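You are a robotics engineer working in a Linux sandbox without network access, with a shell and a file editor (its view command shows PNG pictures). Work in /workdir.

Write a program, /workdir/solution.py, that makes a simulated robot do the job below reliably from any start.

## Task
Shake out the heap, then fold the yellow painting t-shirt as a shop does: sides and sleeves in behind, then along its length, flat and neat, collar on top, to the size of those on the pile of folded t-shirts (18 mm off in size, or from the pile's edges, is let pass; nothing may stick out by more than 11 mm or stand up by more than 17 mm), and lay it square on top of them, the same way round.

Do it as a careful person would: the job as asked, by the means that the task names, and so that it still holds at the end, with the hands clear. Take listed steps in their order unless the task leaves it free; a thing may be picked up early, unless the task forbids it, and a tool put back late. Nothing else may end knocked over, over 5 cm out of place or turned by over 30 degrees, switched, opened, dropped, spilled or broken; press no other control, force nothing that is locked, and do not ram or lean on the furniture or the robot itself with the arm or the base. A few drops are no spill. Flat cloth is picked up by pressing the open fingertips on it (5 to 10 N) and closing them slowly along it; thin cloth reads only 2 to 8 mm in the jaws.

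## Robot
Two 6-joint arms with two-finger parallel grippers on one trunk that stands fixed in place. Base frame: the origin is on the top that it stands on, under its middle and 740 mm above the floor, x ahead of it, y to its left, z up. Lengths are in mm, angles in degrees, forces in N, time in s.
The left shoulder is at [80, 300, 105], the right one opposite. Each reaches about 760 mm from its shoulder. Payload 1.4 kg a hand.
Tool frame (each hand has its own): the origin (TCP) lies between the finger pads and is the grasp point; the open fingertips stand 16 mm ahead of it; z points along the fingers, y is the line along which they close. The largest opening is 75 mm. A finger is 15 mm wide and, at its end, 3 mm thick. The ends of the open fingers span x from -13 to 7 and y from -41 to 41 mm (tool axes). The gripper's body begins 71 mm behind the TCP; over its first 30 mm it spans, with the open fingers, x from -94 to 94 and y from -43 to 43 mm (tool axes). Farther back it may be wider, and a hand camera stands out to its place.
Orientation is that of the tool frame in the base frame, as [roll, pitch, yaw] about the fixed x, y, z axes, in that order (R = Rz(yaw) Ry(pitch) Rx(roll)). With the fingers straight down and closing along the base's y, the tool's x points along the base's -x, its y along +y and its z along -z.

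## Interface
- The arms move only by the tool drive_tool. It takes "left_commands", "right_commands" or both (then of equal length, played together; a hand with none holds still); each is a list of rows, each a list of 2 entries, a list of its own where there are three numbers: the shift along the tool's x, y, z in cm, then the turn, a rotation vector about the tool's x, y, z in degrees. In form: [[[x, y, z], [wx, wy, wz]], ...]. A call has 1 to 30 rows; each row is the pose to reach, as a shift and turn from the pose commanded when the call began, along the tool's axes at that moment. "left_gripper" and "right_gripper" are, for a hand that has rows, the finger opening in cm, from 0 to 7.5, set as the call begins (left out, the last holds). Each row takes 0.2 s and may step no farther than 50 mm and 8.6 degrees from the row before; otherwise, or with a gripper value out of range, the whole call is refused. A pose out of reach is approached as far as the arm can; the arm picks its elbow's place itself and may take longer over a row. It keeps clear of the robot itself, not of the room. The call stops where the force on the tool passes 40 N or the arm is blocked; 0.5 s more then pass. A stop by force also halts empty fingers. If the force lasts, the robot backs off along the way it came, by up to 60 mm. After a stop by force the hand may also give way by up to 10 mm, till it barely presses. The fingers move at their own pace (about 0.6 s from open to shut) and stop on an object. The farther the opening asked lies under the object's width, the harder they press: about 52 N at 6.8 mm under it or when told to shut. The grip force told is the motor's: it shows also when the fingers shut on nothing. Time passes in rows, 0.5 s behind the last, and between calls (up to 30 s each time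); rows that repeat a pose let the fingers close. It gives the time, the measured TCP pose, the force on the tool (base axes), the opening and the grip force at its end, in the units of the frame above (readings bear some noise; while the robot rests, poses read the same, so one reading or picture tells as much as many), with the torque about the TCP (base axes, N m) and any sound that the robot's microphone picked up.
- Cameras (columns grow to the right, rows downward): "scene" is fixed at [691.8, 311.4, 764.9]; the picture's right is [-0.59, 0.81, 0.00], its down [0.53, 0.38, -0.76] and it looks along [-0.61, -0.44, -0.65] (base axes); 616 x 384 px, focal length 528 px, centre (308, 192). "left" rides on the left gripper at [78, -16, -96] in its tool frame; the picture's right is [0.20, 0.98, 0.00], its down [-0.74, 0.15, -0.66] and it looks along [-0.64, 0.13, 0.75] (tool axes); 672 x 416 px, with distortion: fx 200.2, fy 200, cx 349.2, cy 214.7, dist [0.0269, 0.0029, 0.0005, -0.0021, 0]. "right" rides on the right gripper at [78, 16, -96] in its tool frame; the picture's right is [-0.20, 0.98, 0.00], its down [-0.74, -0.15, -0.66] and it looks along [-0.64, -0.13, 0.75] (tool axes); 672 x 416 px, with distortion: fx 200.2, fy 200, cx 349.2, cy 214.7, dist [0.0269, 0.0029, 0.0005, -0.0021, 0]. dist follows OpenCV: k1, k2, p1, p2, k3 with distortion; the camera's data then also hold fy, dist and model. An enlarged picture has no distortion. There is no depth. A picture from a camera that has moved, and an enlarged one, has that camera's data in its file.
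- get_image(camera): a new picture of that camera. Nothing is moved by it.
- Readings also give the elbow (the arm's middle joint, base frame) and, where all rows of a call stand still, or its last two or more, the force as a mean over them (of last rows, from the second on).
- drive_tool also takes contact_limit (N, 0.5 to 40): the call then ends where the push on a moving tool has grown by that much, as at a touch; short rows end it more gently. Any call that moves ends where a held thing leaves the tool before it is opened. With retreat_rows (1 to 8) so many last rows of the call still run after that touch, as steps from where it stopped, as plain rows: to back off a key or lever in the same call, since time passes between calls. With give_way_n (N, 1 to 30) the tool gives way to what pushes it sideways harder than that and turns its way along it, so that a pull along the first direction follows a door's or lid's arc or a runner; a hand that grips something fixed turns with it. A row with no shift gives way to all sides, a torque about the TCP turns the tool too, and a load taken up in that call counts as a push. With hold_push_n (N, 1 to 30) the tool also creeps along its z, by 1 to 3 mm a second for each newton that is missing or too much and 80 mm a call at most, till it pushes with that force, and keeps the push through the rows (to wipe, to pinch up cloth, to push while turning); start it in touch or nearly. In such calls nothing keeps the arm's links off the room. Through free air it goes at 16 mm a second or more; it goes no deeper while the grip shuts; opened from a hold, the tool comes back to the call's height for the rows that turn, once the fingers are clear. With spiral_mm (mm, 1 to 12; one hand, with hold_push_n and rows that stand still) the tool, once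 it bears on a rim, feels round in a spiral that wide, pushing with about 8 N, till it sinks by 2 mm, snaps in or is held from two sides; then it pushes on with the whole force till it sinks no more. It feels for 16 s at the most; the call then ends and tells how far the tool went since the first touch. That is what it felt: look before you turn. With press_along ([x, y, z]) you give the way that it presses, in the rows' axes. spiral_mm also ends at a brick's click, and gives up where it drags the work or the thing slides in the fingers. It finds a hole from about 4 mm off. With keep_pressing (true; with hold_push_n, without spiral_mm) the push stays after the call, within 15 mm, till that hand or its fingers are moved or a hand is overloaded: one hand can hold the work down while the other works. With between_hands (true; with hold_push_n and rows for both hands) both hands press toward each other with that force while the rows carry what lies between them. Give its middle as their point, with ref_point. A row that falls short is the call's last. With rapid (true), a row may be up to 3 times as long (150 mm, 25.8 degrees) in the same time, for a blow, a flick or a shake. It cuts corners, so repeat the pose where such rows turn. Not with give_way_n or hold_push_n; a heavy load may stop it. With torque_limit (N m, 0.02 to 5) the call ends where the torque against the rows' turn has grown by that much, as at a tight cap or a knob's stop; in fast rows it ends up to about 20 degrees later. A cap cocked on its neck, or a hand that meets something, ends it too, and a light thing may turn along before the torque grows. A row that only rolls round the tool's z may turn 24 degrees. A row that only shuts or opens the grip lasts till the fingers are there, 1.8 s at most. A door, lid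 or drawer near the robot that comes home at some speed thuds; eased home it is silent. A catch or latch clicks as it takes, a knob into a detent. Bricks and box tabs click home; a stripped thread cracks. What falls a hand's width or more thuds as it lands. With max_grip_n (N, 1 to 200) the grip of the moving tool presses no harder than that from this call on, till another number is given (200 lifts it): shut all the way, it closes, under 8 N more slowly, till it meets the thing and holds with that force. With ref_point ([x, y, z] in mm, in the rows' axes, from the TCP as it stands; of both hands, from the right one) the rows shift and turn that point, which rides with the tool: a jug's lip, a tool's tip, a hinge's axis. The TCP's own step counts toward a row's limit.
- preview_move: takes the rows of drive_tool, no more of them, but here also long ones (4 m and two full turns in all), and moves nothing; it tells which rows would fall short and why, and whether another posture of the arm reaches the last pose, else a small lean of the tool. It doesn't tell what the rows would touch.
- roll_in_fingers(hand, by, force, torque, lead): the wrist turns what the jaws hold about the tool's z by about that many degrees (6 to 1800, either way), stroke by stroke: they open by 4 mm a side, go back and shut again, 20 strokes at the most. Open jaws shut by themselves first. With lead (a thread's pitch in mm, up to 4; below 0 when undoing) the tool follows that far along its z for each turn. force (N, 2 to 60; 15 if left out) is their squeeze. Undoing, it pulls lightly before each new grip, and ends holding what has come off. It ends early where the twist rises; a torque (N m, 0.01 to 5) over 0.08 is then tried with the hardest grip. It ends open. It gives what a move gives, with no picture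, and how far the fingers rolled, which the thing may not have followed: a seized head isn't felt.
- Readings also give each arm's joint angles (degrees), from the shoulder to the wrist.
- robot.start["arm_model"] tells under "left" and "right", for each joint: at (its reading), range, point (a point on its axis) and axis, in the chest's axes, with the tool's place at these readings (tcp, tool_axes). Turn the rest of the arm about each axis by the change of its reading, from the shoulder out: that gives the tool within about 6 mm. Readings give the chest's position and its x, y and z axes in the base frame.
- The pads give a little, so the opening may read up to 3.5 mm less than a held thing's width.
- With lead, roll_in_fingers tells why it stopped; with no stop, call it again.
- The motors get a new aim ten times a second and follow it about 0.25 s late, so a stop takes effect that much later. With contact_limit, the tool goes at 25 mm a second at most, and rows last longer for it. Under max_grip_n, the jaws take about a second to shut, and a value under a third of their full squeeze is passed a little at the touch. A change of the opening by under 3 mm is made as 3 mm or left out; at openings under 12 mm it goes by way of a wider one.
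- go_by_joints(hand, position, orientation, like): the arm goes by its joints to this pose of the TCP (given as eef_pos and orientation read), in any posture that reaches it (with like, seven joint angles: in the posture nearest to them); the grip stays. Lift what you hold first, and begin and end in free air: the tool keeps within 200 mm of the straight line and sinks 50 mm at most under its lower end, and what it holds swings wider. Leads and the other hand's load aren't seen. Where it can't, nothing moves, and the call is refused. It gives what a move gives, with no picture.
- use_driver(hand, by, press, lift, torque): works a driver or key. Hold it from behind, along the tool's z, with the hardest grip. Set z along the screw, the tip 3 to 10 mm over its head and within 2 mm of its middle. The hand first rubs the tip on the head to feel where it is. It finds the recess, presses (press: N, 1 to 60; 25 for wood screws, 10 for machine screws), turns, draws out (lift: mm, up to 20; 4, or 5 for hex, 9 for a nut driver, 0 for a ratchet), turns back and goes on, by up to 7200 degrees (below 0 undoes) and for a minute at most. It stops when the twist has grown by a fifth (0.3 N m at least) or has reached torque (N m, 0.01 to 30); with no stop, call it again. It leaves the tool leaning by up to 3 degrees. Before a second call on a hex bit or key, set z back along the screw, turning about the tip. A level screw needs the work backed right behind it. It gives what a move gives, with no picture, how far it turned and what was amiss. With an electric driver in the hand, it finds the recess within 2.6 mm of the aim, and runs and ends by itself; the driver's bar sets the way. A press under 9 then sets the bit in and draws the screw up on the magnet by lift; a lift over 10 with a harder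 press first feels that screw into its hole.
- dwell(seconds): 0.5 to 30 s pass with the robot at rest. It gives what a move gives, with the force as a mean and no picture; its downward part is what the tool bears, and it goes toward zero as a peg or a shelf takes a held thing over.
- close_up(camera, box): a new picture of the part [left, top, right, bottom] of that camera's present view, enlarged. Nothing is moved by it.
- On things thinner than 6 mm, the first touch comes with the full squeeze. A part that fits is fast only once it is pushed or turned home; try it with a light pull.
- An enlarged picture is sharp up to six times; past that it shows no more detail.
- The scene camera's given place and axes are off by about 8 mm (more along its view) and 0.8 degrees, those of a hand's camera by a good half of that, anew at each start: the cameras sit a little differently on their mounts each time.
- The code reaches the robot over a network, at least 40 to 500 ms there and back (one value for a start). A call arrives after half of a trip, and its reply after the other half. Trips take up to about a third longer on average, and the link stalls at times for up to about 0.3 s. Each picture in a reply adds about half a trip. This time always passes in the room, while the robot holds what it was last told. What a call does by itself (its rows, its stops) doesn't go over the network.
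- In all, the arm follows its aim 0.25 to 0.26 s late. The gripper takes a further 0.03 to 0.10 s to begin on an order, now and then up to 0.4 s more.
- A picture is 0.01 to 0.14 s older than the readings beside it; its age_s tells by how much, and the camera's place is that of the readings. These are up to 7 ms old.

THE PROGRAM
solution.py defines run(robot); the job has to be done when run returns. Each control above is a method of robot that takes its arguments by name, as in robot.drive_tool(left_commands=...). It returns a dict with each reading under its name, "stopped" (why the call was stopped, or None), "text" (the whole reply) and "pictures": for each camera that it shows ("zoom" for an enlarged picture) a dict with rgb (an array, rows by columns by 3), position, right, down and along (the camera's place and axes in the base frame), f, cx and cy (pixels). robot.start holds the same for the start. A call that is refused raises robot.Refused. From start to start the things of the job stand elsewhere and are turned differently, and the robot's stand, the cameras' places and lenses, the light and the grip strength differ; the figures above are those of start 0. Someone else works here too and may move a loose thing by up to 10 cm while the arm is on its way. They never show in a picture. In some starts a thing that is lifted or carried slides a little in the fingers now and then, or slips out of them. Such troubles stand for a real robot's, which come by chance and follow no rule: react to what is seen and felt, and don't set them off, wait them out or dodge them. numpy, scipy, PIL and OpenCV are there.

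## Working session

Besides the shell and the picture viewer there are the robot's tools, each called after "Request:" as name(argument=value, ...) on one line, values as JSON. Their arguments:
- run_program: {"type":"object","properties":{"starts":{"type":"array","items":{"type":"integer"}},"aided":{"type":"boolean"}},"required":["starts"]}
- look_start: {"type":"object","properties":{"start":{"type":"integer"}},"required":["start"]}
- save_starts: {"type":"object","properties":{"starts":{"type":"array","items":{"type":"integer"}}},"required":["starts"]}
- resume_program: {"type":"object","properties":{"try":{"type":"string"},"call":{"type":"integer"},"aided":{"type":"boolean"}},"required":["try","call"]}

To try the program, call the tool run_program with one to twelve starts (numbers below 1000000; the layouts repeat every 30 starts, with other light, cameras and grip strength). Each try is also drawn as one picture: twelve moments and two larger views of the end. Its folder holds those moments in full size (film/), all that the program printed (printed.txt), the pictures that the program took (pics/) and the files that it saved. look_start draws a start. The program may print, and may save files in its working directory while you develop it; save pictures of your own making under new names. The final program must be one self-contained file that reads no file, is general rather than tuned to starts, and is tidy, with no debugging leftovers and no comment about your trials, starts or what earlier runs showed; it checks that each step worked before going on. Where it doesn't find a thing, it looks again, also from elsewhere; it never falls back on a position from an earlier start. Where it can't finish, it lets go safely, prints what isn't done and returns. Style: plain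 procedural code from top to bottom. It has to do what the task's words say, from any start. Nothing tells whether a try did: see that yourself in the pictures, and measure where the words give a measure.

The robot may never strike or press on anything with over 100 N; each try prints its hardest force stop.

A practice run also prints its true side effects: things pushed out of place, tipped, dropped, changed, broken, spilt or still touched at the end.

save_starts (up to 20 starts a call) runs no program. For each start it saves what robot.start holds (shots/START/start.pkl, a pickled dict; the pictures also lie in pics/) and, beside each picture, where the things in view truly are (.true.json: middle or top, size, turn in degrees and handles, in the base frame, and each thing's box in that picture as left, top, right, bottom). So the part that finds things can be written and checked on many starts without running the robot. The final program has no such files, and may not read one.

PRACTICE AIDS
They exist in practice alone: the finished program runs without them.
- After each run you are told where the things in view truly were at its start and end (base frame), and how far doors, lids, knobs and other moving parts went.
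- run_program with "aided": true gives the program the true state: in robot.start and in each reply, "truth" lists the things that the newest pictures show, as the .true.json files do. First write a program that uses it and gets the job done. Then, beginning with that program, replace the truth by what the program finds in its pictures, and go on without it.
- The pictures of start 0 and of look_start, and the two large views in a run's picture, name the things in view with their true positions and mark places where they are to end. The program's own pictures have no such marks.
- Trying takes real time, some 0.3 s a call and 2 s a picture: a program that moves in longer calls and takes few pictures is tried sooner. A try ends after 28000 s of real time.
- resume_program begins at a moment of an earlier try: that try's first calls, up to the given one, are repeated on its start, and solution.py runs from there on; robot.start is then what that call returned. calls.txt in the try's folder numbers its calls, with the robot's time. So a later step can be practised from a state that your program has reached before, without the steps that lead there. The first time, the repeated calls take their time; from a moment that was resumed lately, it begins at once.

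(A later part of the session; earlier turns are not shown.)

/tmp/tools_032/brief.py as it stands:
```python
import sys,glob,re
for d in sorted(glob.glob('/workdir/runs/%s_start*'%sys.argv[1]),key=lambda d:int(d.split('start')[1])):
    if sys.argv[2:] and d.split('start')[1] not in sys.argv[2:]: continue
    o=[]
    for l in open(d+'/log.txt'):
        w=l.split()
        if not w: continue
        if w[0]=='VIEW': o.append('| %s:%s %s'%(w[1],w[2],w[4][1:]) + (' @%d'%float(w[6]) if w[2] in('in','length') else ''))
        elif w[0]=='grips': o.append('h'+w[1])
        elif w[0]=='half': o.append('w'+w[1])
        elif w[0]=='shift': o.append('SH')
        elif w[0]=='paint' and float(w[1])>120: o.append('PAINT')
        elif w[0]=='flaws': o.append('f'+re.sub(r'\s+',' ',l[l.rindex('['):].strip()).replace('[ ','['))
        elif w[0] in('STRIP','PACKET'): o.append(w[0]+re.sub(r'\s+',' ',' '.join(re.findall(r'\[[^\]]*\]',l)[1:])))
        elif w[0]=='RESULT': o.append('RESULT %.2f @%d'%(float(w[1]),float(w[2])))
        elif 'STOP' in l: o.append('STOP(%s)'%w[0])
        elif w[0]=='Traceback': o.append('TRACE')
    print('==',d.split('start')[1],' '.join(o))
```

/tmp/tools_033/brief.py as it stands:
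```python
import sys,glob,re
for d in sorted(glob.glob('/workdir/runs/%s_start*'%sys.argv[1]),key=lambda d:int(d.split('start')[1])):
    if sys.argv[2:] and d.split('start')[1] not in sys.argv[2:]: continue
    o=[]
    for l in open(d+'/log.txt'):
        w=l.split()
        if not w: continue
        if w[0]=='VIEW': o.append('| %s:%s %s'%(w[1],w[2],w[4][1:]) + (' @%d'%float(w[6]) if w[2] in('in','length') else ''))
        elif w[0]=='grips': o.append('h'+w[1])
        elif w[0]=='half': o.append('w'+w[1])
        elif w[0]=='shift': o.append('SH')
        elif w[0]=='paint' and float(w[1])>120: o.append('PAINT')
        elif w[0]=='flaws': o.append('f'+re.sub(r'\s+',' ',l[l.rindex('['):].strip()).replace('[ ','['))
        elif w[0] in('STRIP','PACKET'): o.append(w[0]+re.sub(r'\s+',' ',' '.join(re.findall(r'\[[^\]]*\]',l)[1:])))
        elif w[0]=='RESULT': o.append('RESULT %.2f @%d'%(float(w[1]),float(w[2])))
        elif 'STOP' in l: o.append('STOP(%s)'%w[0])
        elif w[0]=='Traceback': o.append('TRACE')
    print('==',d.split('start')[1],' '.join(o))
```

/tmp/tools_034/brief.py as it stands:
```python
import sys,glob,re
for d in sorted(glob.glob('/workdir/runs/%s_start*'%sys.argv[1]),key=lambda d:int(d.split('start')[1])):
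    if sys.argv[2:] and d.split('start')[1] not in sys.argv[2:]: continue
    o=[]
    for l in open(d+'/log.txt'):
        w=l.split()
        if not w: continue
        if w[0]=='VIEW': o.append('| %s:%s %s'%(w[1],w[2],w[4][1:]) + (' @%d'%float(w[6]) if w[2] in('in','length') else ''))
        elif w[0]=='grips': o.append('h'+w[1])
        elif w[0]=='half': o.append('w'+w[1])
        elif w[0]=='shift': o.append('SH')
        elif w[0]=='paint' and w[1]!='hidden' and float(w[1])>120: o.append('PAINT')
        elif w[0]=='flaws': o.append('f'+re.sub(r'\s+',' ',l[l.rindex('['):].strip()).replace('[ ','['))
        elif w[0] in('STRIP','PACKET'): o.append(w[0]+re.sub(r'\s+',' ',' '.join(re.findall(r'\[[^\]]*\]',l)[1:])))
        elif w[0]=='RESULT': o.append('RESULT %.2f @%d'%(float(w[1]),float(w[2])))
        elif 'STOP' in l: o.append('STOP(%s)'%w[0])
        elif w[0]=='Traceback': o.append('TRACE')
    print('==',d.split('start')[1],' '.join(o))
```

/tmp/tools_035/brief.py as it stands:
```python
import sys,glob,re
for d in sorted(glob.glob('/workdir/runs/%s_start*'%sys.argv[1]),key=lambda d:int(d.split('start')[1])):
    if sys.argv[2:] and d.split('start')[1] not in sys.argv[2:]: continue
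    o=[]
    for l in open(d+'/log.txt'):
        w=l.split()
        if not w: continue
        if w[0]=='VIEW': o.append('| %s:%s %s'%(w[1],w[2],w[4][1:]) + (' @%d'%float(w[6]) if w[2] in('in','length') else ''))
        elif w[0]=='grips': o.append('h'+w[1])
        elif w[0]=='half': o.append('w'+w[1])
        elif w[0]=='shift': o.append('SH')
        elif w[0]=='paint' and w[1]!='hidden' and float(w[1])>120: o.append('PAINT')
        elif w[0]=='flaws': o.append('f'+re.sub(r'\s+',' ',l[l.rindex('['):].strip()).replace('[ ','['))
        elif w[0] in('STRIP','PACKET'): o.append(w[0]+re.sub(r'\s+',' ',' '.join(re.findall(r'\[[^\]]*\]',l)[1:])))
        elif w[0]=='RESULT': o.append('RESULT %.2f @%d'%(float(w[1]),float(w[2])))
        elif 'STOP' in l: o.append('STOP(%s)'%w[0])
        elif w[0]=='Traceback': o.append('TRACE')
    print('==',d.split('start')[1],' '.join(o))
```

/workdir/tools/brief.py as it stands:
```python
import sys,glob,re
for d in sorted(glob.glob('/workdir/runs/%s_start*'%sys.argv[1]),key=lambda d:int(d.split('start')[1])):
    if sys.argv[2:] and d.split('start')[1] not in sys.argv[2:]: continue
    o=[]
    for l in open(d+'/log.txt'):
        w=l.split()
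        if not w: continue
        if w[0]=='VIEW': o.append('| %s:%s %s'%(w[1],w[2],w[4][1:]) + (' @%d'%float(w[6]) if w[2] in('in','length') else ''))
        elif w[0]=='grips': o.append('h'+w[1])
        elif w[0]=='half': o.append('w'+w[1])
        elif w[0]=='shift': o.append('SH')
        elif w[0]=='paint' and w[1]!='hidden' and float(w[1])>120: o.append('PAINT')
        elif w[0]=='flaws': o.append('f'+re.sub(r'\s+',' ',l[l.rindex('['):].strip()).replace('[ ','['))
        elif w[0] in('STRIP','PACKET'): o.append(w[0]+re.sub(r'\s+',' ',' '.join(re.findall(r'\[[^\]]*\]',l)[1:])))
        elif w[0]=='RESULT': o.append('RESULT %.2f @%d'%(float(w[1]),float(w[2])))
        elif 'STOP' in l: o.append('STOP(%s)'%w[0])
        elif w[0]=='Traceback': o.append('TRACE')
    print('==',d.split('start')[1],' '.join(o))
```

```bash
cd /workdir; ls; wc -l tools/lib*.py tools/dev.py; python3 tools/brief.py 037 | cut -c1-260 | head -300
```

```text
mk.sh
pics
runs
shots
solution.py
start0
tools
view
  123 tools/lib0.py
  261 tools/lib1.py
  258 tools/lib2.py
  309 tools/lib3.py
   80 tools/lib4.py
  112 tools/lib5.py
  160 tools/lib6.py
  558 tools/lib7.py
  105 tools/dev.py
 1966 total
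== 180 | 2:heap .15 | 3:one .24 h0.02 w190 | 4:corners .64 h0.98 w169 | 5:in .87 @96 PAINT h0 w194 | 6:side .69 h1 w159 | 7:in .82 @157 f[0.7 -0.6 0. 0. 3. 1.7 0.1] h0 w241 | 8:top .73 h0.6 w172 | 9:in .90 @211 f[-0. -0.1 0. 0. 0.3 0. 0.3] | 10:body .65 | 11:s
== 181 | 2:heap .17 | 3:one .26 h0.0 w236 | 4:corners .56 h0.0 w213 | 5:corners .69 h0.49 w155 | 6:in .88 @126 PAINT h0 w176 | 7:side .70 h1 w150 | 8:in .76 @190 h0.61 w148 | 9:in .76 @219 f[2.6 -2.2 1.1 0. 0.5 5.3 0.9] h0 w241 | 10:top .71 h0.6 w173 | 11:in .
== 182 | 2:heap .15 | 3:one .25 h0.03 w187 | 4:corners .46 h0.11 w180 | 5:corners .58 h0.79 w173 | 6:in .77 @117 PAINT h0 w171 | 7:side .69 h1 w162 | 8:in .66 @174 f[2.1 -0.6 0. 0. 7. 3.5 0.4] h0 w232 | 9:top .71 h0.6 w172 | 10:in .93 @224 f[0.5 -0.1 0. 0. -0.
== 184 | 3:heap .15 | 4:heap .16 | 5:one .29 h0.47 w228 | 6:corners .75 h0.71 w176 | 7:in .84 @116 PAINT SH | 8:in .82 @130 h0 w164 | 9:side .66 h1 w210 | 10:corners .54 h0.0 w242 | 11:corners .47 h0.67 w184 | 12:in .81 @246 f[0.7 -0.7 0. 0. 0.1 0.4 0.3] | 13:
== 185 | 3:heap .15 | 4:one .22 h0.06 w170 | 5:corners .49 h0.0 w221 | 6:corners .67 h0.62 w183 | 7:in .95 @126 PAINT h0 w133 | 8:side .66 h1 w164 | 9:in .86 @187 f[0.7 -0.4 0. 0. 2.1 1.4 0. ] h0 w224 | 10:top .74 h0.6 w174 | 11:in .86 @240 f[0.6 -0.2 0. 0. 0.
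== 187 | 3:heap .14 | 4:one .30 h0.02 w188 | 5:corners .42 h0.09 w251 | 6:corners .63 h0.13 w153 | 7:corners .67 h0.32 w190 | 8:corners .76 SH | 9:corners .68 SH | 10:corners .57 h0.71 w148 | 11:in .85 @258 f[1.2 -1.2 0. 0. -0.1 0.1 0.2] h0 w235 | 12:top .70 h
== 189 | 3:heap .16 | 4:one .25 h0.01 w198 | 5:corners .51 h0.0 w234 | 6:corners .68 h0.97 w173 | 7:in .85 @116 PAINT h0 w148 | 8:side .69 h1 w156 | 9:in .71 @181 f[0.5 -0.7 0. 0. 5.6 1.2 0.5] h0 w209 | 10:top .72 h0.6 w169 | 11:in .93 @232 f[0.3 -0.6 0. 0. -0
== 191 | 3:heap .16 | 4:one .23 h0.02 w178 | 5:corners .69 h0.48 w127 | 6:corners .59 h0.0 w252 | 7:corners .58 h0.0 w251 | 8:corners .56 h0.77 w186 | 9:in .79 @187 PAINT h0 w159 | 10:side .74 h1 w158 | 11:in .79 @247 f[0.8 -0.5 0. 0. 3.7 2.1 0.5] h0 w237 | 12
== 194 | 2:heap .15 | 3:one .26 h0.04 w191 | 4:corners .48 h0.33 w164 | 5:in .85 @89 PAINT h0 w170 | 6:side .73 h1 w146 | 7:in .70 @145 f[2.3 -2.5 0. 0. 2.9 5.3 1. ] h0 w242 | 8:top .72 h0.6 w174 | 9:in .87 @197 f[0.3 -0.3 0. 0. 0.4 0.3 0. ] | 10:body .65 | 11
== 198 | 2:heap .15 | 3:one .26 h0.01 w203 | 4:corners .64 h0.97 w164 | 5:in .87 @89 PAINT h0 w194 | 6:side .77 h1 w154 | 7:in .81 @146 f[1.4 -0.9 0. 0. 3.4 1.4 0.2] h0 w257 | 8:top .71 h0.6 w168 | 9:in .94 @196 f[0.3 -0.1 0. 0. 0.1 0. 0.3] | 10:body .72 | 11:
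== 200 | 3:heap .15 | 4:one .26 h0.0 w243 | 5:corners .62 h0.89 w176 | 6:in .79 @93 PAINT h0 w154 | 7:side .71 h1 w169 | 8:in .81 @153 f[0.5 -0.5 0. 0. 0.9 0.4 0.2] | 9:body .68 w225 | 10:top .71 h0.6 w176 | 11:in .80 @239 f[0.3 -0.2 0. 0. 0.6 0. 0. ] | 12:bod
== 202 | 3:heap .16 | 4:heap .16 | 5:one .31 h0.04 w264 | 6:corners .60 h0.11 w147 | 7:corners .55 h0.71 w147 | 8:in .80 @161 h0.57 w128 | 9:in .64 @191 h0.74 w145 | 10:in .65 @221 f[1.9 -1. 0. 0. 7.4 8.7 1.1] h0 w224 | 11:top .69 h0.6 w161 | 12:in .88 @278 f[
```

```bash
cd /workdir; python3 tools/brief.py 037 | sed 's/.*| \([0-9]*:body[^|]*| [0-9]*:s\)/\1/' | cut -c1-1500; echo; ls runs | tail -3; ls runs/037* | head
```

```text
10:body .65 | 11:sleeve .57 | 12:sides .50 STRIP[195 258] [ 8. 209.] | 14:length .25 @308 PACKET[192 236] [12. 5.] RESULT 0.55 @434
12:body .68 | 13:sleeve .58 | 14:sides .51 STRIP[201 240] [ 8. 213.] | 16:length .26 @376 PACKET[208 228] [10. 5.] RESULT 0.65 @489
11:body .70 | 12:sleeve .62 | 13:sides .52 STRIP[203 265] [ 10. 207.] | 15:length .26 @317 PACKET[193 239] [10. 5.] RESULT 0.80 @446 | 21:one .41 h0.0 w249 | 22:corners .55 h0.0 w236 | 23:corners .52 h0.08 w198 | 24:corners .57 h0.75 w126 | 25:in .68 @581 h0.0 w234 | 26:corners .52 h0.97 w171 | 27:in .85 @634 PAINT h0 w178 | 28:side .73 h1 w164
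13:body .64 | 14:sleeve .56 | 15:sides .49 STRIP[198 248] [ 6. 213.] | 17:length .24 @343 PACKET[193 228] [9. 8.] RESULT 1.15 @459 | 23:one .37 h0.0 w263 | 24:corners .50 h0.72 w158 | 25:in .74 @536 PAINT h0 w173 | 26:side .66 SH | 27:side .69 h1 w169 | 28:in .64 @607 f[2.8 -2.5 1.1 9. 1.4 4.4 0.7] h0 w212 | 29:top .71 h0.6 w170
25:body .64 | 26:sleeve .57 | 27:sides .48 STRIP[196 236] [ 14. 210.] | 29:length .25 @643 PACKET[196 236] [4. 6.] RESULT 0.84 @751
14:body .62 | 15:sleeve .54 | 16:sides .49 STRIP[197 238] [ 7. 208.] | 18:length .25 @434 PACKET[188 238] [12. 5.] RESULT 0.96 @561 | 23:one .29 h0.05 w110 | 24:corners .45 h0.01 w212 | 25:corners .58 SH | 26:corners .59 SH | 27:corners .59 h0.0 w250
28:body .71 | 29:sleeve .61 | 30:sides .51 STRIP[199 254] [ 8. 214.] | 32:length .25 @713 PACKET[199 228] [6. 7.] RESULT 0.57 @828
14:body .71 | 15:sleeve .62 | 16:sides .47 STRIP[189 246] [ 13. 211.] | 18:length .26 @407 PACKET[197 238] [4. 8.] RESULT 1.09 @549 | 24:one .30 h0.03 w196 | 25:corners .76 SH | 26:corners .78 SH | 27:corners .80 h0.25 w163
10:body .65 | 11:sleeve .57 | 12:sides .51 STRIP[201 263] [ 10. 205.] | 14:length .27 @297 PACKET[197 242] [7. 3.] RESULT 0.33 @419
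28:body .65 | 29:sleeve .58 | 30:sides .49 STRIP[198 248] [ 3. 213.] | 32:length .25 @705 PACKET[198 233] [5. 4.] STOP(scoop) RESULT 0.88 @835
12:body .64 | 13:sleeve .56 | 14:sides .50 STRIP[191 266] [ 3. 203.] | 16:length .25 @330 PACKET[194 233] [7. 6.] RESULT 1.82 @430 | 21:one .27 h0.0 w209 | 22:corners .67 SH | 23:corners .71 SH | 24:corners .72 h0.0 w228 | 25:corners .45 h0.0 w251 | 26:corners .35 h0.5 w168 | 27:in .69 @586 PAINT h0 w197 | 28:side .63 SH | 29:side .70 h1 w190 | 30:in .72 @660 f[1.1 0.8 1.1 9. 1.8 2.2 0.3] h0 w181
13:body .66 | 14:sleeve .58 | 15:sides .49 STRIP[198 245] [ 6. 207.] | 17:length .25 @378 PACKET[197 235] [16. 7.] | 18:heap .27 | 19:one .34 h0.04 w185 | 20:corners .62 h0.0 w226 | 21:corners .54 SH | 22:corners .54 h0.15 w154 | 23:in .65 @516 h0.41 w148 | 24:in .65 @547 f[3.1 -2.6 1.1 9. -0.7 3.9 0.7] h0 w142 | 25:top .37 SH | 26:top .38 h0.6 w174 | 27:in .59 @624 PAINT h0 w135 | 28:side .54 SH | 29:side .56 h1 w154

037_start198
037_start200
037_start202
runs/037_start180:
01_pile.pkl
02_heap.pkl
02_heap.png
03_one.pkl
03_one.png
04_corners.pkl
04_corners.png
05_in.pkl
05_in.png
```

```bash
cd /workdir; cat tools/lib7.py
```

```text
# ---------------------------------------------------------------- folding

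HEM_X = 62
FOLDED = np.array([105, 120])  # half the size that a shirt of this pattern folds to
RED_SHRINKS, YELLOW_GROWS = 5, 2  # how blur and shade shift the edges of the two colours in the pictures of the pile


def turn_over(h, p, jaw, shift):
    """Pinches the cloth's edge at p and turns it over in an arc that ends shift farther on."""
    yaw = hand_yaw(h, p + shift / 2, jaw)
    start = upright(h, p, yaw)
    if not pinch({h: (p, start)}, width=34):
        let_go([h])
        return False
    onward, radius = unit(shift), np.linalg.norm(shift) / 2
    end = easy_lean(h, np.r_[p + shift, 16], yaw, -25 * onward)
    arc = [{h: (np.r_[p + shift * (1 - np.cos(a)) / 2, 16 * a / np.pi + 0.75 * radius * np.sin(a)], between((p, start), (p, end), a / np.pi)[1])}
           for a in np.linspace(0, np.pi, 9)[1:]]
    arrived = move(*arc, step=25, swing=7, tag="arc")
    if not arrived:
        let_go([h])
        return True
    still([h], 1, grip=24, tag="open")
    move({h: (np.r_[p + shift + 28 * onward, 22], end)}, {h: (np.r_[p + shift + 40 * onward, 90], end)}, step=35, tag="off")
    return True


def flip_in(h, frame, out, at, fold, rise=0):
    """Turns the edge that lies at (out, at) inward over a fold that far from the shirt's middle."""
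    origin, (across, along) = frame[:2]
    outward = across if h == "left" else -across
    stand_aside(other(h))
    for bite in (6, 13, 20):
        log("flip", h, "out", round(out), "at", round(at), "fold", round(fold), "bite", bite)  #dev
        if turn_over(h, origin + (out - bite) * outward + at * along, heading(across), 2 * (fold - out + bite) * outward + rise * along):
            return True
    return False


def centre_line(mask, frame):
    """The frame from the hem along the middle of the waist, the cuffs and the collar, and the length up to the collar's points."""
    edge = even(outline(mask), 2)
    u, v = in_frame(edge, frame)
    hem, middle = np.median(v[(np.abs(u) < 60) & (v < 200)]), 0
    for _ in range(2):
        collar = [np.argmax(v - 1000 * (np.abs(u - middle - s * 58) > 42)) for s in (1, -1)]
        middle = u[collar].mean()
    at = [hem + 80, hem + 220, hem + 350, v[collar].mean()]
    sides = np.array([[side_at(u, v, s, place, reach) for s in (1, -1)] for place, reach in zip(at, (6, 6, 80))])
    middles = np.r_[sides @ [0.5, -0.5] * (sides.sum(1) < [228, 290, 999]), middle]
    slope, offset = np.polyfit(at, middles, 1)
    return frame[0] + [offset + slope * hem, hem] @ frame[1], axes_along(heading(frame[1][1] + slope * frame[1][0])), at[-1] - hem


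def fold_body(mask, frame, half_width):
    """Turns in the body's sides and draws the shirt clear of the table's edge; gives the new outline and frame, and whether it went well."""
    u, v = in_frame(even(outline(mask), 2), frame)
    for h, s in zip(HANDS, (1, -1)):
        out = side_at(u, v, s, 45)
        flip_in(h, frame, out, 45, half_width - 5 + 0.4 * (170 - out))
    origin, axes = frame[:2]
    h = "right" if origin[1] > -20 else "left"
    stand_aside(other(h))
    slide(h, origin + 70 * axes[1], (HEM_X - origin[0]) * axes[1])
    for attempt in range(2):
        S["name"] = "body"  #dev
        mask = look(z=8)[1]
        frame = centre_line(mask, frame)
        u, v = in_frame(even(outline(mask), 2), frame)
        out = {h: (side_at(u, v, s, 65, 65), s) for h, s in zip(HANDS, (1, -1))}
        sprung = [h for h in HANDS if out[h][0] > half_width + 14]
        log("body", np.int32(frame[0]), round(heading(frame[1][1])), "len", round(frame[2]), [[round(side_at(u, v, s, at)) for at in range(10, 260, 40)] for s in (1, -1)], sprung)  #dev
        if frame[2] < 445 - 3 * S["polished"] or (sprung and attempt):
            return mask, frame, False
        if not sprung:
            return mask, frame, True
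        for h in sprung:
            at = np.clip(v[np.argmax(out[h][1] * u - 1000 * (v > 110))], 35, 90)
            flip_in(h, frame, side_at(u, v, out[h][1], at), at, half_width - 8)


def fold_sleeves(mask, frame, half_width):
    """Turns in both sleeves, the second so as to make up the width; gives the new outline."""
    fold = half_width
    for h, s in zip(HANDS, (1, -1)):
        for attempt in range(2):
            edge = even(outline(mask), 2)
            u, v = in_frame(edge, frame)
            k = np.argmax(np.where((v > 250) & (v < 430) & (edge[:, 0] < 532), s * u + 0.2 * (v - 330), -999))
            if s * u[k] < 150:
                break
            flip_in(h, frame, s * u[k], v[k], fold + 4, np.clip(360 - v[k], 12, 25))
            S["name"] = "sleeve" if h == "left" else "sides"  #dev
            mask = look(OVERVIEW if h == "left" else CLOSE, 13)[1]
        u, v = in_frame(even(outline(mask), 2), frame)
        reached = [side_at(u, v, s, at) for at in range(240, 421, 30)]
        log("sleeve", h, round(fold), np.int32(reached))  #dev
        fold = np.clip(2 * half_width - np.mean(reached), half_width - 7, half_width + 7)
    return mask


def standing_out(mask, box):
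    """How far the outline stands out over the box's sides and over its ends."""
    return np.abs(in_frame(outline(mask), box)).max(1) - box[2]


def upper_box(mask, frame):
    """The box round that half of the narrowed shirt which comes to lie on top."""
    return fit_box(mask & (in_frame(cells(), frame)[1] > 205))


def shoulder_grips(mask, box):
    centre, axes, half = box
    u, v = in_frame(even(outline(mask), 2), box)
    at = min(half[1] - 45, 525 - centre[0])
    grips = {h: (centre + [s * (side_at(u, v, s, at) - 8), at] @ axes, heading(axes[0])) for h, s in zip(HANDS, (1, -1))}
    return grips if hand_turns(grips) else None


def fold_length(mask, box, wanted):
    """Takes the narrowed shirt by its shoulders, draws it up and away, and lays the collar end back over the hem."""
    centre, (across, along), half = box
    u, v = in_frame(even(outline(mask), 2), box)
    hem = np.median(v[(np.abs(u) < 60) & (v < -150)])
    apart = np.clip(half[0] - 17, 78, 92)
    lower = hem + np.arange(30, 241, 30)
    slope, offset = np.polyfit(lower, [(side_at(u, v, 1, at) - side_at(u, v, -1, at)) / 2 for at in lower], 1)

    def hands(x, z, lean, run=(1, 0)):
        """Both hands on the shoulders, leaning apart so that they have room; run is the way that the cloth runs into them.

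        Once the shoulders are lifted, the hands keep to the middle line of the half that stays on the table."""
        lifted = 1 - max(run[0], 0)
        start, (side, ahead) = centre + lifted * offset * across, axes_along(heading(along + lifted * slope * across))
        middle = start + (x - start[0]) / ahead[0] * ahead
        return {h: (np.r_[middle + s * apart * side + s * skew * run[0] * ahead, z + s * skew * run[1]],
                    leaning(heading(ahead) - 90 * s, lean * ahead - 26 * s * side)) for h, s in zip(HANDS, (1, -1))}

    def shoulder(s):
        """Where along the shirt a pinch takes the turned-in sleeve along with the shoulder."""
        corner = np.argmax(s * u + 0.6 * v)
        return min(side_at(v, u, 1, s * apart, 5) - 12, v[corner] - 0.4 * max(s * u[corner] - apart, 0) - 3)
    for bite in (0, 8, 16):
        left, right = shoulder(1) - bite, shoulder(-1) - bite
        held, skew = (left + right) / 2, (left - right) / 2
        x = (centre + held * along)[0]
        if len(pinch({h: (p[:2], R) for h, (p, R) in hands(x, 0, 0).items()}, 2, 40)) == 2:
            break
        let_go(HANDS)
    else:
        return False
    top, reach, end = wanted - 10, 585, 285
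    log("length", round(half[1] - hem), "top", round(top), "held", round(held - hem), "skew", round(skew), "end", round(end), "lower", round(offset), round(np.degrees(slope), 1))  #dev
    ok = move(hands(x + 3, 40, 8), hands(reach - 15, 130, 20, (0.5, 0.8)), hands(reach, top, 28, (0, 1)), step=28, hold=1, tag="raise")
    ok = ok and move(hands(end + top - 15, top, 28, (0, 1)), hands(end + 0.65 * top, 0.8 * top, 28, (-0.4, 0.9)),
                     hands(end + 0.3 * top, 0.45 * top, 28, (-0.9, 0.4)), hands(end + 9, 55, 28, (-1, 0)), hands(end - 6, 28, 28, (-1, 0)), step=28, tag="over")
    if not ok:
        let_go(HANDS)
        return False
    still(HANDS, 1, grip=24, tag="open")
    move(hands(end - 34, 30, 25), hands(end - 38, 100, 15), step=35, tag="off")
    return True


# ---------------------------------------------------------------- the pile

def photo_from(place, points, weights):
    """A picture from the left hand with its camera at that place, turned so as to see the points as well as it can."""
    pic = S["mount"]
    angles = np.stack(np.meshgrid(np.arange(-20, 61, 10), np.arange(114, 155, 8), np.arange(-130, -59, 10)), -1).reshape(-1, 3)
    R = Rot.from_euler("ZYZ", angles, degrees=True).as_matrix()
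    q, margin = ik("left", place - R @ pic["position"], R)
    u, v = project(pic, (points - place) @ R + pic["position"])
    hidden = cv2.dilate(np.pad(pic["blocked"][1:-1, 1:-1], 1, constant_values=True).astype(np.uint8), disc(12))
    seen = hidden[np.clip(v, 0, 415).astype(int), np.clip(u, 0, 671).astype(int)] == 0
    score = (seen - np.hypot(u - pic["cx"], v - pic["cy"]) / 1500) @ weights / weights.sum() - 10 * (margin < 5) - 10 * (np.abs(q[:, 0] + 20) > 50)
    swing_to({"left": q[np.argmax(score)]}, grip=75, hold=2, tag="pile")
    return photo("left")


def pile_photos(box):
    """Two pictures from right above opposite corners of the pile, so that each of its sides is seen edge-on."""
    centre, axes, half = box
    steps = np.stack(np.meshgrid(*[np.linspace(-1, 1, 7)] * 2), -1).reshape(-1, 2)
    points = np.c_[centre + (steps * (half + 20)) @ axes, np.full(len(steps), PILE_TOP)]
    places = [centre + s * (half - 5) @ axes for s in (-1, 1)]
    while base_distance("left", places[0]) < 195:
        places[0] = places[0] + 5 * axes[1]
    return [photo_from(np.r_[p, 400], points, 0.25 + ((s * steps).max(1) > 0.6)) for p, s in zip(places, (-1, 1))]


def footprint(pics, is_it, z):
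    """The outline of a thing of one colour whose underside lies at that height."""
    yes, no = np.zeros(SHAPE, bool), np.zeros(SHAPE, bool)
    for pic in pics:
        rgb, free = plan_view(pic, z)
        own = fill(cv2.morphologyEx(np.uint8(is_it(rgb.astype(float)) & free), cv2.MORPH_CLOSE, disc(2)))
        yes, no = yes | own, no | (free & ~own)
    mask = fill(yes & ~no)
    if not mask.any():
        return mask
    hull = cv2.fillConvexPoly(np.zeros(SHAPE, np.uint8), cv2.convexHull(np.int32(np.argwhere(mask)[:, ::-1])), 1)
    return fill((hull > 0) & ~no)


def corner_reach(mask, box):
    """How far the outline reaches, across and along, near each of the box's corners."""
    u, v = in_frame(even(outline(mask), 2), box)
    return np.array([(side_at(u, v, su, sv * (box[2][1] - 48), 14), side_at(v, u, sv, su * (box[2][0] - 45), 14)) for su, sv in CORNERS])


CORNERS = np.array([(1, 1), (-1, 1), (1, -1), (-1, -1)])


def find_pile():
    """Measures the top shirt of the pile, first where it was seen last, else all over the table's left half."""
    stand_aside("right")
    boxes = [S["pile"]] if "pile" in S else []
    boxes += [(np.array([340., y]), axes_along(0), np.array([110., 120])) for y in (400, 560, 250)]
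    for attempt in range(6):
        if not boxes:
            break
        box = boxes.pop(0)
        pics = pile_photos(box)
        mask = footprint(pics, is_red, PILE_TOP - 12)
        if area(mask) < 8000:
            continue
        found = fit_box(mask)
        dev_pile(pics, found)  #dev
        if np.linalg.norm(found[0] - box[0]) < 30 and area(mask) > 35000:
            S.update(pile=found, pile_seen_from=box, pile_reach=corner_reach(mask, found) + RED_SHRINKS)
            S["off_pile"] = CELL * cv2.distanceTransform(np.uint8(~footprint(pics, is_pile, 18)), cv2.DIST_L2, 5)
            S["half"] = (found[2] + RED_SHRINKS + 2 * FOLDED) / 3
            S["pile_edge"] = found[0][1] - found[2] @ np.abs(found[1][:, 1])
            return True
        boxes.insert(0, (found[0], found[1], box[2]))
    return False


# ---------------------------------------------------------------- laying it on the pile

GRIP_AT = -38  # the folded shirt is carried by its sides, this far along from its middle


def skew_of(h):
    """How far from square the hand comes at the shirt's side, so that over the pile the arms have room and reach."""
    angle = heading(S["pile"][1][1])
    return np.clip(25 - angle, 10, 35) if h == "left" else np.clip(6 - 1.2 * angle, -15, 30)


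def edge_hold(h, p, outward, lean):
    """The hand with its jaws round an edge, leaning outward by lean, or as near to that as its arm can at p."""
    for s in np.linspace(0, 1, 21):
        if h == "left":
            back, tilt = way(heading(outward) + skew_of(h)), lean * (1 - s)
        else:
            back, tilt = way(heading(outward) + skew_of(h) - 40 * s), lean + min(1.5 * s, 1) * (86 - lean) * (base_distance(h, p) > 560)
        R = leaning(heading(back) + (90 if h == "right" else -90), -tilt * back)
        q = ik(h, p - TIP * R[:, 2], R)[0]
        if ik(h, p - TIP * R[:, 2] - tool_shift(h, q), tool_error(h, q).T @ R)[1] > 8:
            break
    return R


def scoop(mask, box):
    """Slips one finger of each hand under a side of the folded shirt and shuts the jaws on all its layers."""
    centre, axes, _ = box
    u, v = in_frame(even(outline(mask), 2), box)
    floor, lean, width, depth = dict.fromkeys(HANDS, 9), 55, 42, 28

    def at(out, z, opening=width):
        stations = {}
        for h, s in zip(HANDS, (1, -1)):
            lower_tip = np.r_[centre + [s * (side_at(u, v, s, GRIP_AT, 15) + out), GRIP_AT] @ axes, z + floor[h]]
            R = edge_hold(h, lower_tip, s * axes[0], lean)
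            stations[h] = (lower_tip + (opening / 2 + 2) * R[:, 1] * np.sign(R[2, 1]), R)
        return stations
    if not swing_to(at(14, 60), grip=width, hold=1, tag="over"):
        return False
    make_up_for_drift(HANDS)
    for heights in [(25, 9, 2, -3, -7)] + 3 * [(-3, -5, -7)]:
        step_through(*[at(14, z) for z in heights], tag="feel")
        above = {h: fingertips(h)[2] - at(14, 0)[h][0][2] for h in HANDS}
        floor = {h: floor[h] + above[h] for h in HANDS}
        log("floor", {h: round(floor[h], 1) for h in HANDS})  #dev
        if min(above.values()) > -3.5 and not S["last"]["stopped"]:
            break
    for attempt in range(3 if max(floor.values()) < 16 else 0):
        if step_through(at(14, 4), *[at(out, 3) for out in np.linspace(6, -depth, 6)], tag="scoop"):
            snap("scooped", box)  #dev
            step_through(*[at(-depth, 1, opening) for opening in np.linspace(width, 12, 6)[1:]], grip=0, max_grip_n=45, tag="shut")
            if all(3.5 < S["last"][h + "_opening"] < 30 for h in HANDS):
                return True
            step_through(at(-depth, 5), grip=width, tag="open")
            break
        # A fingertip that presses on the table sticks there, so that hand comes in higher.
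        floor = {h: floor[h] + 2 * (h in str(S["last"]["stopped"])) for h in HANDS}
        step_through(at(14, 6), tag="back")
    step_through(at(14, 6), at(14, 70), grip=width, tag="back")
    return False


def carry(box):
    """Lifts the folded shirt over the pile and lays it down there, from its fold toward its collar."""
    centre, axes, _ = S["pile"]
    places = {h: in_frame(fingertips(h), box) for h in HANDS}
    log("carry", {h: p.round().tolist() for h, p in places.items()}, "size", 2 * box[2].round())  #dev

    def at(share, z, beyond, back=0):
        frame = axes_along(heading(box[1][1]) + share * (heading(axes[1]) - heading(box[1][1])))
        middle = box[0] + share * (centre - box[0])
        stations = {}
        for h, s, lean in zip(HANDS, (1, -1), (55, 55 + 13 * share)):
            p = middle + (places[h] + [3 * s, beyond]) @ frame + back * way(heading(s * frame[0]) + skew_of(h))
            R = edge_hold(h, np.r_[p, z], s * frame[0], lean)
            # The flatter a hand lies, the sooner its thick lower finger would rest on the pile.
            stations[h] = (np.r_[p, max(z, min(z, 68) + 1.1 * (np.degrees(np.arccos(min(-R[2, 2], 1))) - 67))], R)
        return stations
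    far = 115
    while far > 65 and base_distance("right", at(1, 198, far)["right"][0]) > 766:
        far -= 5
    legs = [([at(0, 60, 0), at(0.05, 130, 10), at(0.2, 198, 30)], 28),
            ([at(share, 198, 30 + (far - 30) * share) for share in np.linspace(0.3, 1, 8)], 30),
            ([at(1, 176, far), at(1, 155, min(far, 82)), at(1, 125, 52), at(1, 95, 30), at(1, 70, 19), at(1, 58, 16)], 15),
            ([at(1, 57, 0)], 8)]
    for stations, step in legs:
        move(*stations, step=step, tag="carry")
        snap("carry", S["pile"])  #dev
        if not all(holds(h) for h in HANDS):
            return False
        make_up_for_drift(HANDS)
    log("placed", {h: (in_frame(fingertips(h), S["pile"]) - places[h]).round().tolist() for h in HANDS}, "far", far)  #dev
    # The right hand holds the shirt in place while the left, which stands steeper, draws out.
    for h in HANDS:
        step_through(*[{h: at(1, z, 0)[h]} for z in (61, 65)], grip=26, tag="open")
        move(*[{h: at(1, z, 0, back)[h]} for z, back in ((69, 13), (82, 40), (135, 55))], step=25, tag="off")
    stand_aside("right")
    return True


def look_on_pile():
    """The outline of the shirt on the pile, by how much it reaches past the pile near each corner, and how far the pile was pushed."""
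    pics = pile_photos(S["pile_seen_from"])
    mask = footprint(pics, is_yellow, PILE_TOP + 6)
    bare = footprint(pics, lambda rgb: is_yellow(rgb) | is_pile(rgb), 18) & ~footprint(pics, is_yellow, 18)
    pushed = max(np.sort(S["off_pile"] * bare, None)[-40] - 3, 0)
    log("pushed", pushed)  #dev
    errors = np.full((4, 2), -999) if pushed > 20 or area(mask) < 5000 else corner_reach(mask, S["pile"]) - YELLOW_GROWS - S["pile_reach"]
    dev_on_pile(pics, mask, errors)  #dev
    return mask, errors, pushed


def needs_of(errors):
    """How far each corner has to go outward, across and along, for the shirt to lie in the middle of the pile."""
    return np.c_[errors[[1, 0, 3, 2], 0] - errors[:, 0], errors[[2, 3, 0, 1], 1] - errors[:, 1]] / 2


def draw_out(mask, errors):
    """Draws the shirt outward, across or along, by the corners that lie farthest inside the pile's edges."""
    centre, axes, half = S["pile"]
    places, needs = in_frame(even(outline(mask), 2), S["pile"]), needs_of(errors)
    k = np.argmax(needs.max(0))
    for signs, need in zip(CORNERS, needs[:, k]):
        if need > 5:
            beside, outward = signs[1 - k] * (half[1 - k] - 42), signs[k] * axes[k]
            p = centre + beside * axes[1 - k] + (side_at(places[k], places[1 - k], signs[k], beside, 14) - 19) * outward
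            R = jaws_along("left", p, heading(outward))
            log("draw", signs, k, round(need))  #dev
            if pinch({"left": (p, R)}, 4, 32):
                step_through(*[{"left": (np.r_[p + share * (need + 5) * outward, PILE_TOP + 10], R)} for share in (0, 0.35, 0.7, 1, 1)], tag="draw")
            let_go(["left"], 26)


def pat(box):
    """Presses the folded shirt down, row by row from its fold to its shoulders."""
    centre, axes, half = box
    places = [((-1) ** k * u, v) for k, v in enumerate(np.linspace(1, -0.8, 6)) for u in np.linspace(-1, 1, 3 + k % 2)]
    for k, p in enumerate(centre + (places * (half - [42, 24])) @ axes):
        R = jaws_along("left", p, heading(axes[0]))
        if k == 0:
            swing_to({"left": (np.r_[p, PILE_TOP + 85], R)}, grip=40, tag="over")
        step_through(*[{"left": (np.r_[p, PILE_TOP + z], R)} for z in (58, 58, 28, 12, 5, 3, 3, 22, 58)], tag="pat")
        tr()  #dev


def side_photo():
    """An enlarged picture across the top of the pile, from the right hand lying level beside it."""
    centre, axes, half = S["pile"]
    p, R = np.r_[centre + [-35, -280], 98], leaning(168, 84 * way(78))
    swing_to({"right": (p + [0, 0, 100], R)}, grip=75, tag="side")
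    move({"right": (p, R)}, hold=2, tag="side")
    whole = photo("right")
    u, v = project(whole, np.array([np.r_[corner, z] for corner in centre + (CORNERS * (half + 25)) @ axes for z in (0, 125)]))
    box = np.clip([u.min(), v.min(), u.max(), v.max()], 0, [672, 416] * 2).astype(int).tolist()
    pic = correct("right", prepare("right", S["robot"].close_up(camera="right", box=box)["pictures"]["zoom"]), False)
    dev_side(whole, pic)  #dev
    move({"right": (p + [0, -40, 100], R)}, tag="side")
    stand_aside("right")
    return pic


def standing_up(pic):
    """How far a part of the shirt stands up over the rest, seen from the side; endless where a part hangs down the pile."""
    centre, axes, _ = S["pile"]
    along, z = np.meshgrid(np.arange(-170, 170), np.arange(150, -40, -1))
    rgb = cv2.remap(pic["rgb"], *project(pic, np.dstack([centre - 30 * axes[0] + along[..., None] * axes[1], z])), cv2.INTER_LINEAR).astype(float)
    r, g, b = np.moveaxis(cv2.blur(rgb, (3, 3)) + 3, -1, 0)
    red, yellow = fill((g < 0.62 * r) & (b > 0.6 * g) & (r > 35)), is_yellow(rgb)
    if min(red.sum(), yellow.sum()) < 300:
        return 0
    # Seen so flatly, the cloth's top shines paler than its sides.
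    cloth = yellow | ((b < 0.72 * g) & (g > 0.62 * r) & (g > 0.65 * np.median(g[yellow])))
    cloth = fill(cv2.morphologyEx(np.uint8(cloth), cv2.MORPH_OPEN, np.ones((11, 3), np.uint8)))
    top = np.where(cloth, z, -99).max(0)
    return np.inf if z[cloth].min() < np.percentile(z[red], 5) - 2 else top.max() - np.median(top[cloth.any(0)])


def misfit_on_pile():
    """Pats the shirt flat and gives how far it then is from lying square and neat on the pile; under 1 is fine."""
    S["name"] = "laid"  #dev
    mask, errors, pushed = look_on_pile()
    for attempt in range(3):
        if pushed > 6 or not 11 < np.abs(errors).max() < 48 or needs_of(errors).max() < 7.5:
            break
        draw_out(mask, errors)
        S["name"] = "drawn"  #dev
        mask, errors, pushed = look_on_pile()
    if np.abs(errors).max() < 32:
        pat(fit_box(mask))
        S["name"] = "patted"  #dev
        mask, errors, pushed = look_on_pile()
    if np.abs(errors).max() >= 32:
        return np.inf
    box, up = fit_box(mask), standing_up(side_photo())
    edges = np.sort([errors[::2, 0], errors[1::2, 0], errors[:2, 1], errors[2:, 1]]) @ [0.25, 0.75]
    size = 2 * (box[2] - YELLOW_GROWS - S["half"] - 1)
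    log("FIT edges", edges.round(), "size", size.round(), "out", standing_out(mask, box).round(), "up", up)  #dev
    return max((np.abs(edges).max() + 0.6 * pushed) / 20, np.abs(errors).max() / 28, np.abs(size).max() / 18, standing_out(mask, box).max() / 13.5, up / 22)


def take_off():
    """Takes the shirt off the pile again by a shoulder and lays it out on the table."""
    stand_aside("right")
    inner = mask_points(cv2.erode(np.uint8(look_on_pile()[0]), disc(17)))
    if len(inner):
        p = inner[np.argmin(np.linalg.norm(inner - S["pile"][0] + S["pile"][2] @ S["pile"][1], axis=1))]
        R = jaws_along("left", p, 0)
        for z in (4, 0):
            if pinch({"left": (p, R)}, z):
                move({"left": (np.r_[p, 300], R)}, tag="up")
                hang_out("left")
                return
            let_go(["left"])


# ---------------------------------------------------------------- the job

def lay_anew(grips):
    """Shakes the folds out again by grips on the shirt's top, and tells how it then lies."""
    laid = spread_out(grips, 0, "top") if grips else "heap"
    return "top" if laid == "out" else laid


def fold(mask, frame, leeway):
    """Folds the flat shirt; tells how it then lies, "folded" if all went well."""
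    half = S["half"]
    mask, frame, ok = fold_body(mask, frame, half[0])
    if not ok:
        S["polished"] += 1
        return lay_anew(S["polished"] % 5 and take_pair(mask, *cuffs(mask, frame), 0)[1])
    mask = fold_sleeves(mask, frame, half[0] - 5)
    box = upper_box(mask, frame)
    log("STRIP", np.int32(box[0]), round(heading(box[1][1])), np.int32(2 * box[2]), standing_out(mask, box).round())  #dev
    if abs(2 * box[2][0] + 8 - 2 * half[0]) > 19 * leeway or standing_out(mask, box)[0] > 28 * leeway:
        return lay_anew(shoulder_grips(mask, box))
    return "folded" if fold_length(mask, box, 2 * half[1]) else "heap"


def flap_length(rgb, mask, box):
    """How far a dark line runs along the folded shirt's top near a side, as where a sleeve has slid out from under it."""
    dark = cv2.morphologyEx(np.log(rgb[..., :2] + np.float32(10)), cv2.MORPH_BLACKHAT, np.ones((1, 7), np.uint8)).min(-1)
    u, v = in_frame(cells(), box)
    line = (dark > 0.11) & (cv2.erode(np.uint8(mask), np.ones((1, 23), np.uint8)) > 0) & (np.abs(v) < 95)
    return max(CELL * (line & (s * u > 35)).any(1).sum() for s in (1, -1))


def lay_on_pile(leeway):
    """Checks the folded shirt and carries it onto the pile; tells whether it got there."""
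    if not find_pile():
        return False
    for attempt in range(3):
        S["name"] = "length"  #dev
        rgb, mask = look(CLOSE, 15)
        box = fit_box(mask)
        log("PACKET", np.int32(box[0]), round(heading(box[1][1])), np.int32(2 * box[2]), standing_out(mask, box).round(), paint_area(rgb, mask))  #dev
        S["held"] = dict(zip(HANDS, box[0] + (CORNERS[:2] * box[2]) @ box[1]))
        log("   ends", (corner_reach(mask, box)[::2, 0] + corner_reach(mask, box)[1::2, 0]).round())  #dev
        log("   flap", flap_length(rgb, mask, box))  #dev
        size = 2 * (box[2] - S["half"]) + [5, -3]
        if max(np.abs(size).max() / 19, standing_out(mask, box).max() / 15, flap_length(rgb, mask, box) / 58) > leeway:
            return False
        if scoop(mask, box):
            return carry(box)
    return False


def put_down():
    """Lays whatever the hands still hold out on the table and lets go."""
    settle(HANDS)
    holding = [h for h in HANDS if holds(h) and S["last"][h + "_finger_force"] > 5]
    if holding:
        let_go([other(holding[0])])
        hang_out(holding[0])
    else:
        let_go(HANDS)


def run(robot):
    begin(robot)
    set_up_cameras()
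    if not find_pile():
        print("Not done: the pile of folded t-shirts was not found.")
        return
    laid, undone = "heap", "the t-shirt is not yet folded and on the pile"
    while undone and time_used() < 1:
        try:
            flat = flatten(laid)
            if not flat:
                break
            leeway = 1 + 0.35 * time_used()
            laid = fold(*flat, leeway)
            if laid != "folded":
                continue
            laid, S["held"], S["polished"] = "heap", {}, 0
            if not lay_on_pile(leeway):
                put_down()
                continue
            misfit = misfit_on_pile()
            log("RESULT", misfit, S["last"]["clock"])  #dev
            # While there is time to begin anew, only a shirt that lies well within the limits is left.
            if misfit < min(0.62 + 0.45 * time_used(), 1):
                undone = None
            elif time_used() > 0.87:
                undone = "the t-shirt lies on the pile, but not as neat and square as asked"
                break
            else:
                take_off()
                laid = "one"
        except (robot.Refused, ValueError, TypeError, IndexError):
            import traceback  #dev
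            log(traceback.format_exc())  #dev
            put_down()
            laid = "heap"
    swing_to(OVERVIEW, grip=75, tag="end")
    print(f"Not done: {undone}." if undone else "Done: the t-shirt lies folded on the pile.")
    log("END", undone, S["last"]["clock"], time.strftime("%X"))  #dev
```

```bash
cd /workdir; for s in 180 181 182 184 185 187 189 191 194 198 200 202; do echo "== $s"; f=runs/037_start$s/printed.txt; grep -E "ONPILE|^TC|TC |FIT|pushed|RESULT|NOTE|STOP|Traceback|placed|^draw| draw |PACKET|flap|ends" $f | cut -c1-230; done
```

```text
== 180
== 181
== 182
== 184
== 185
== 187
== 189
== 191
== 194
== 198
== 200
== 202
```

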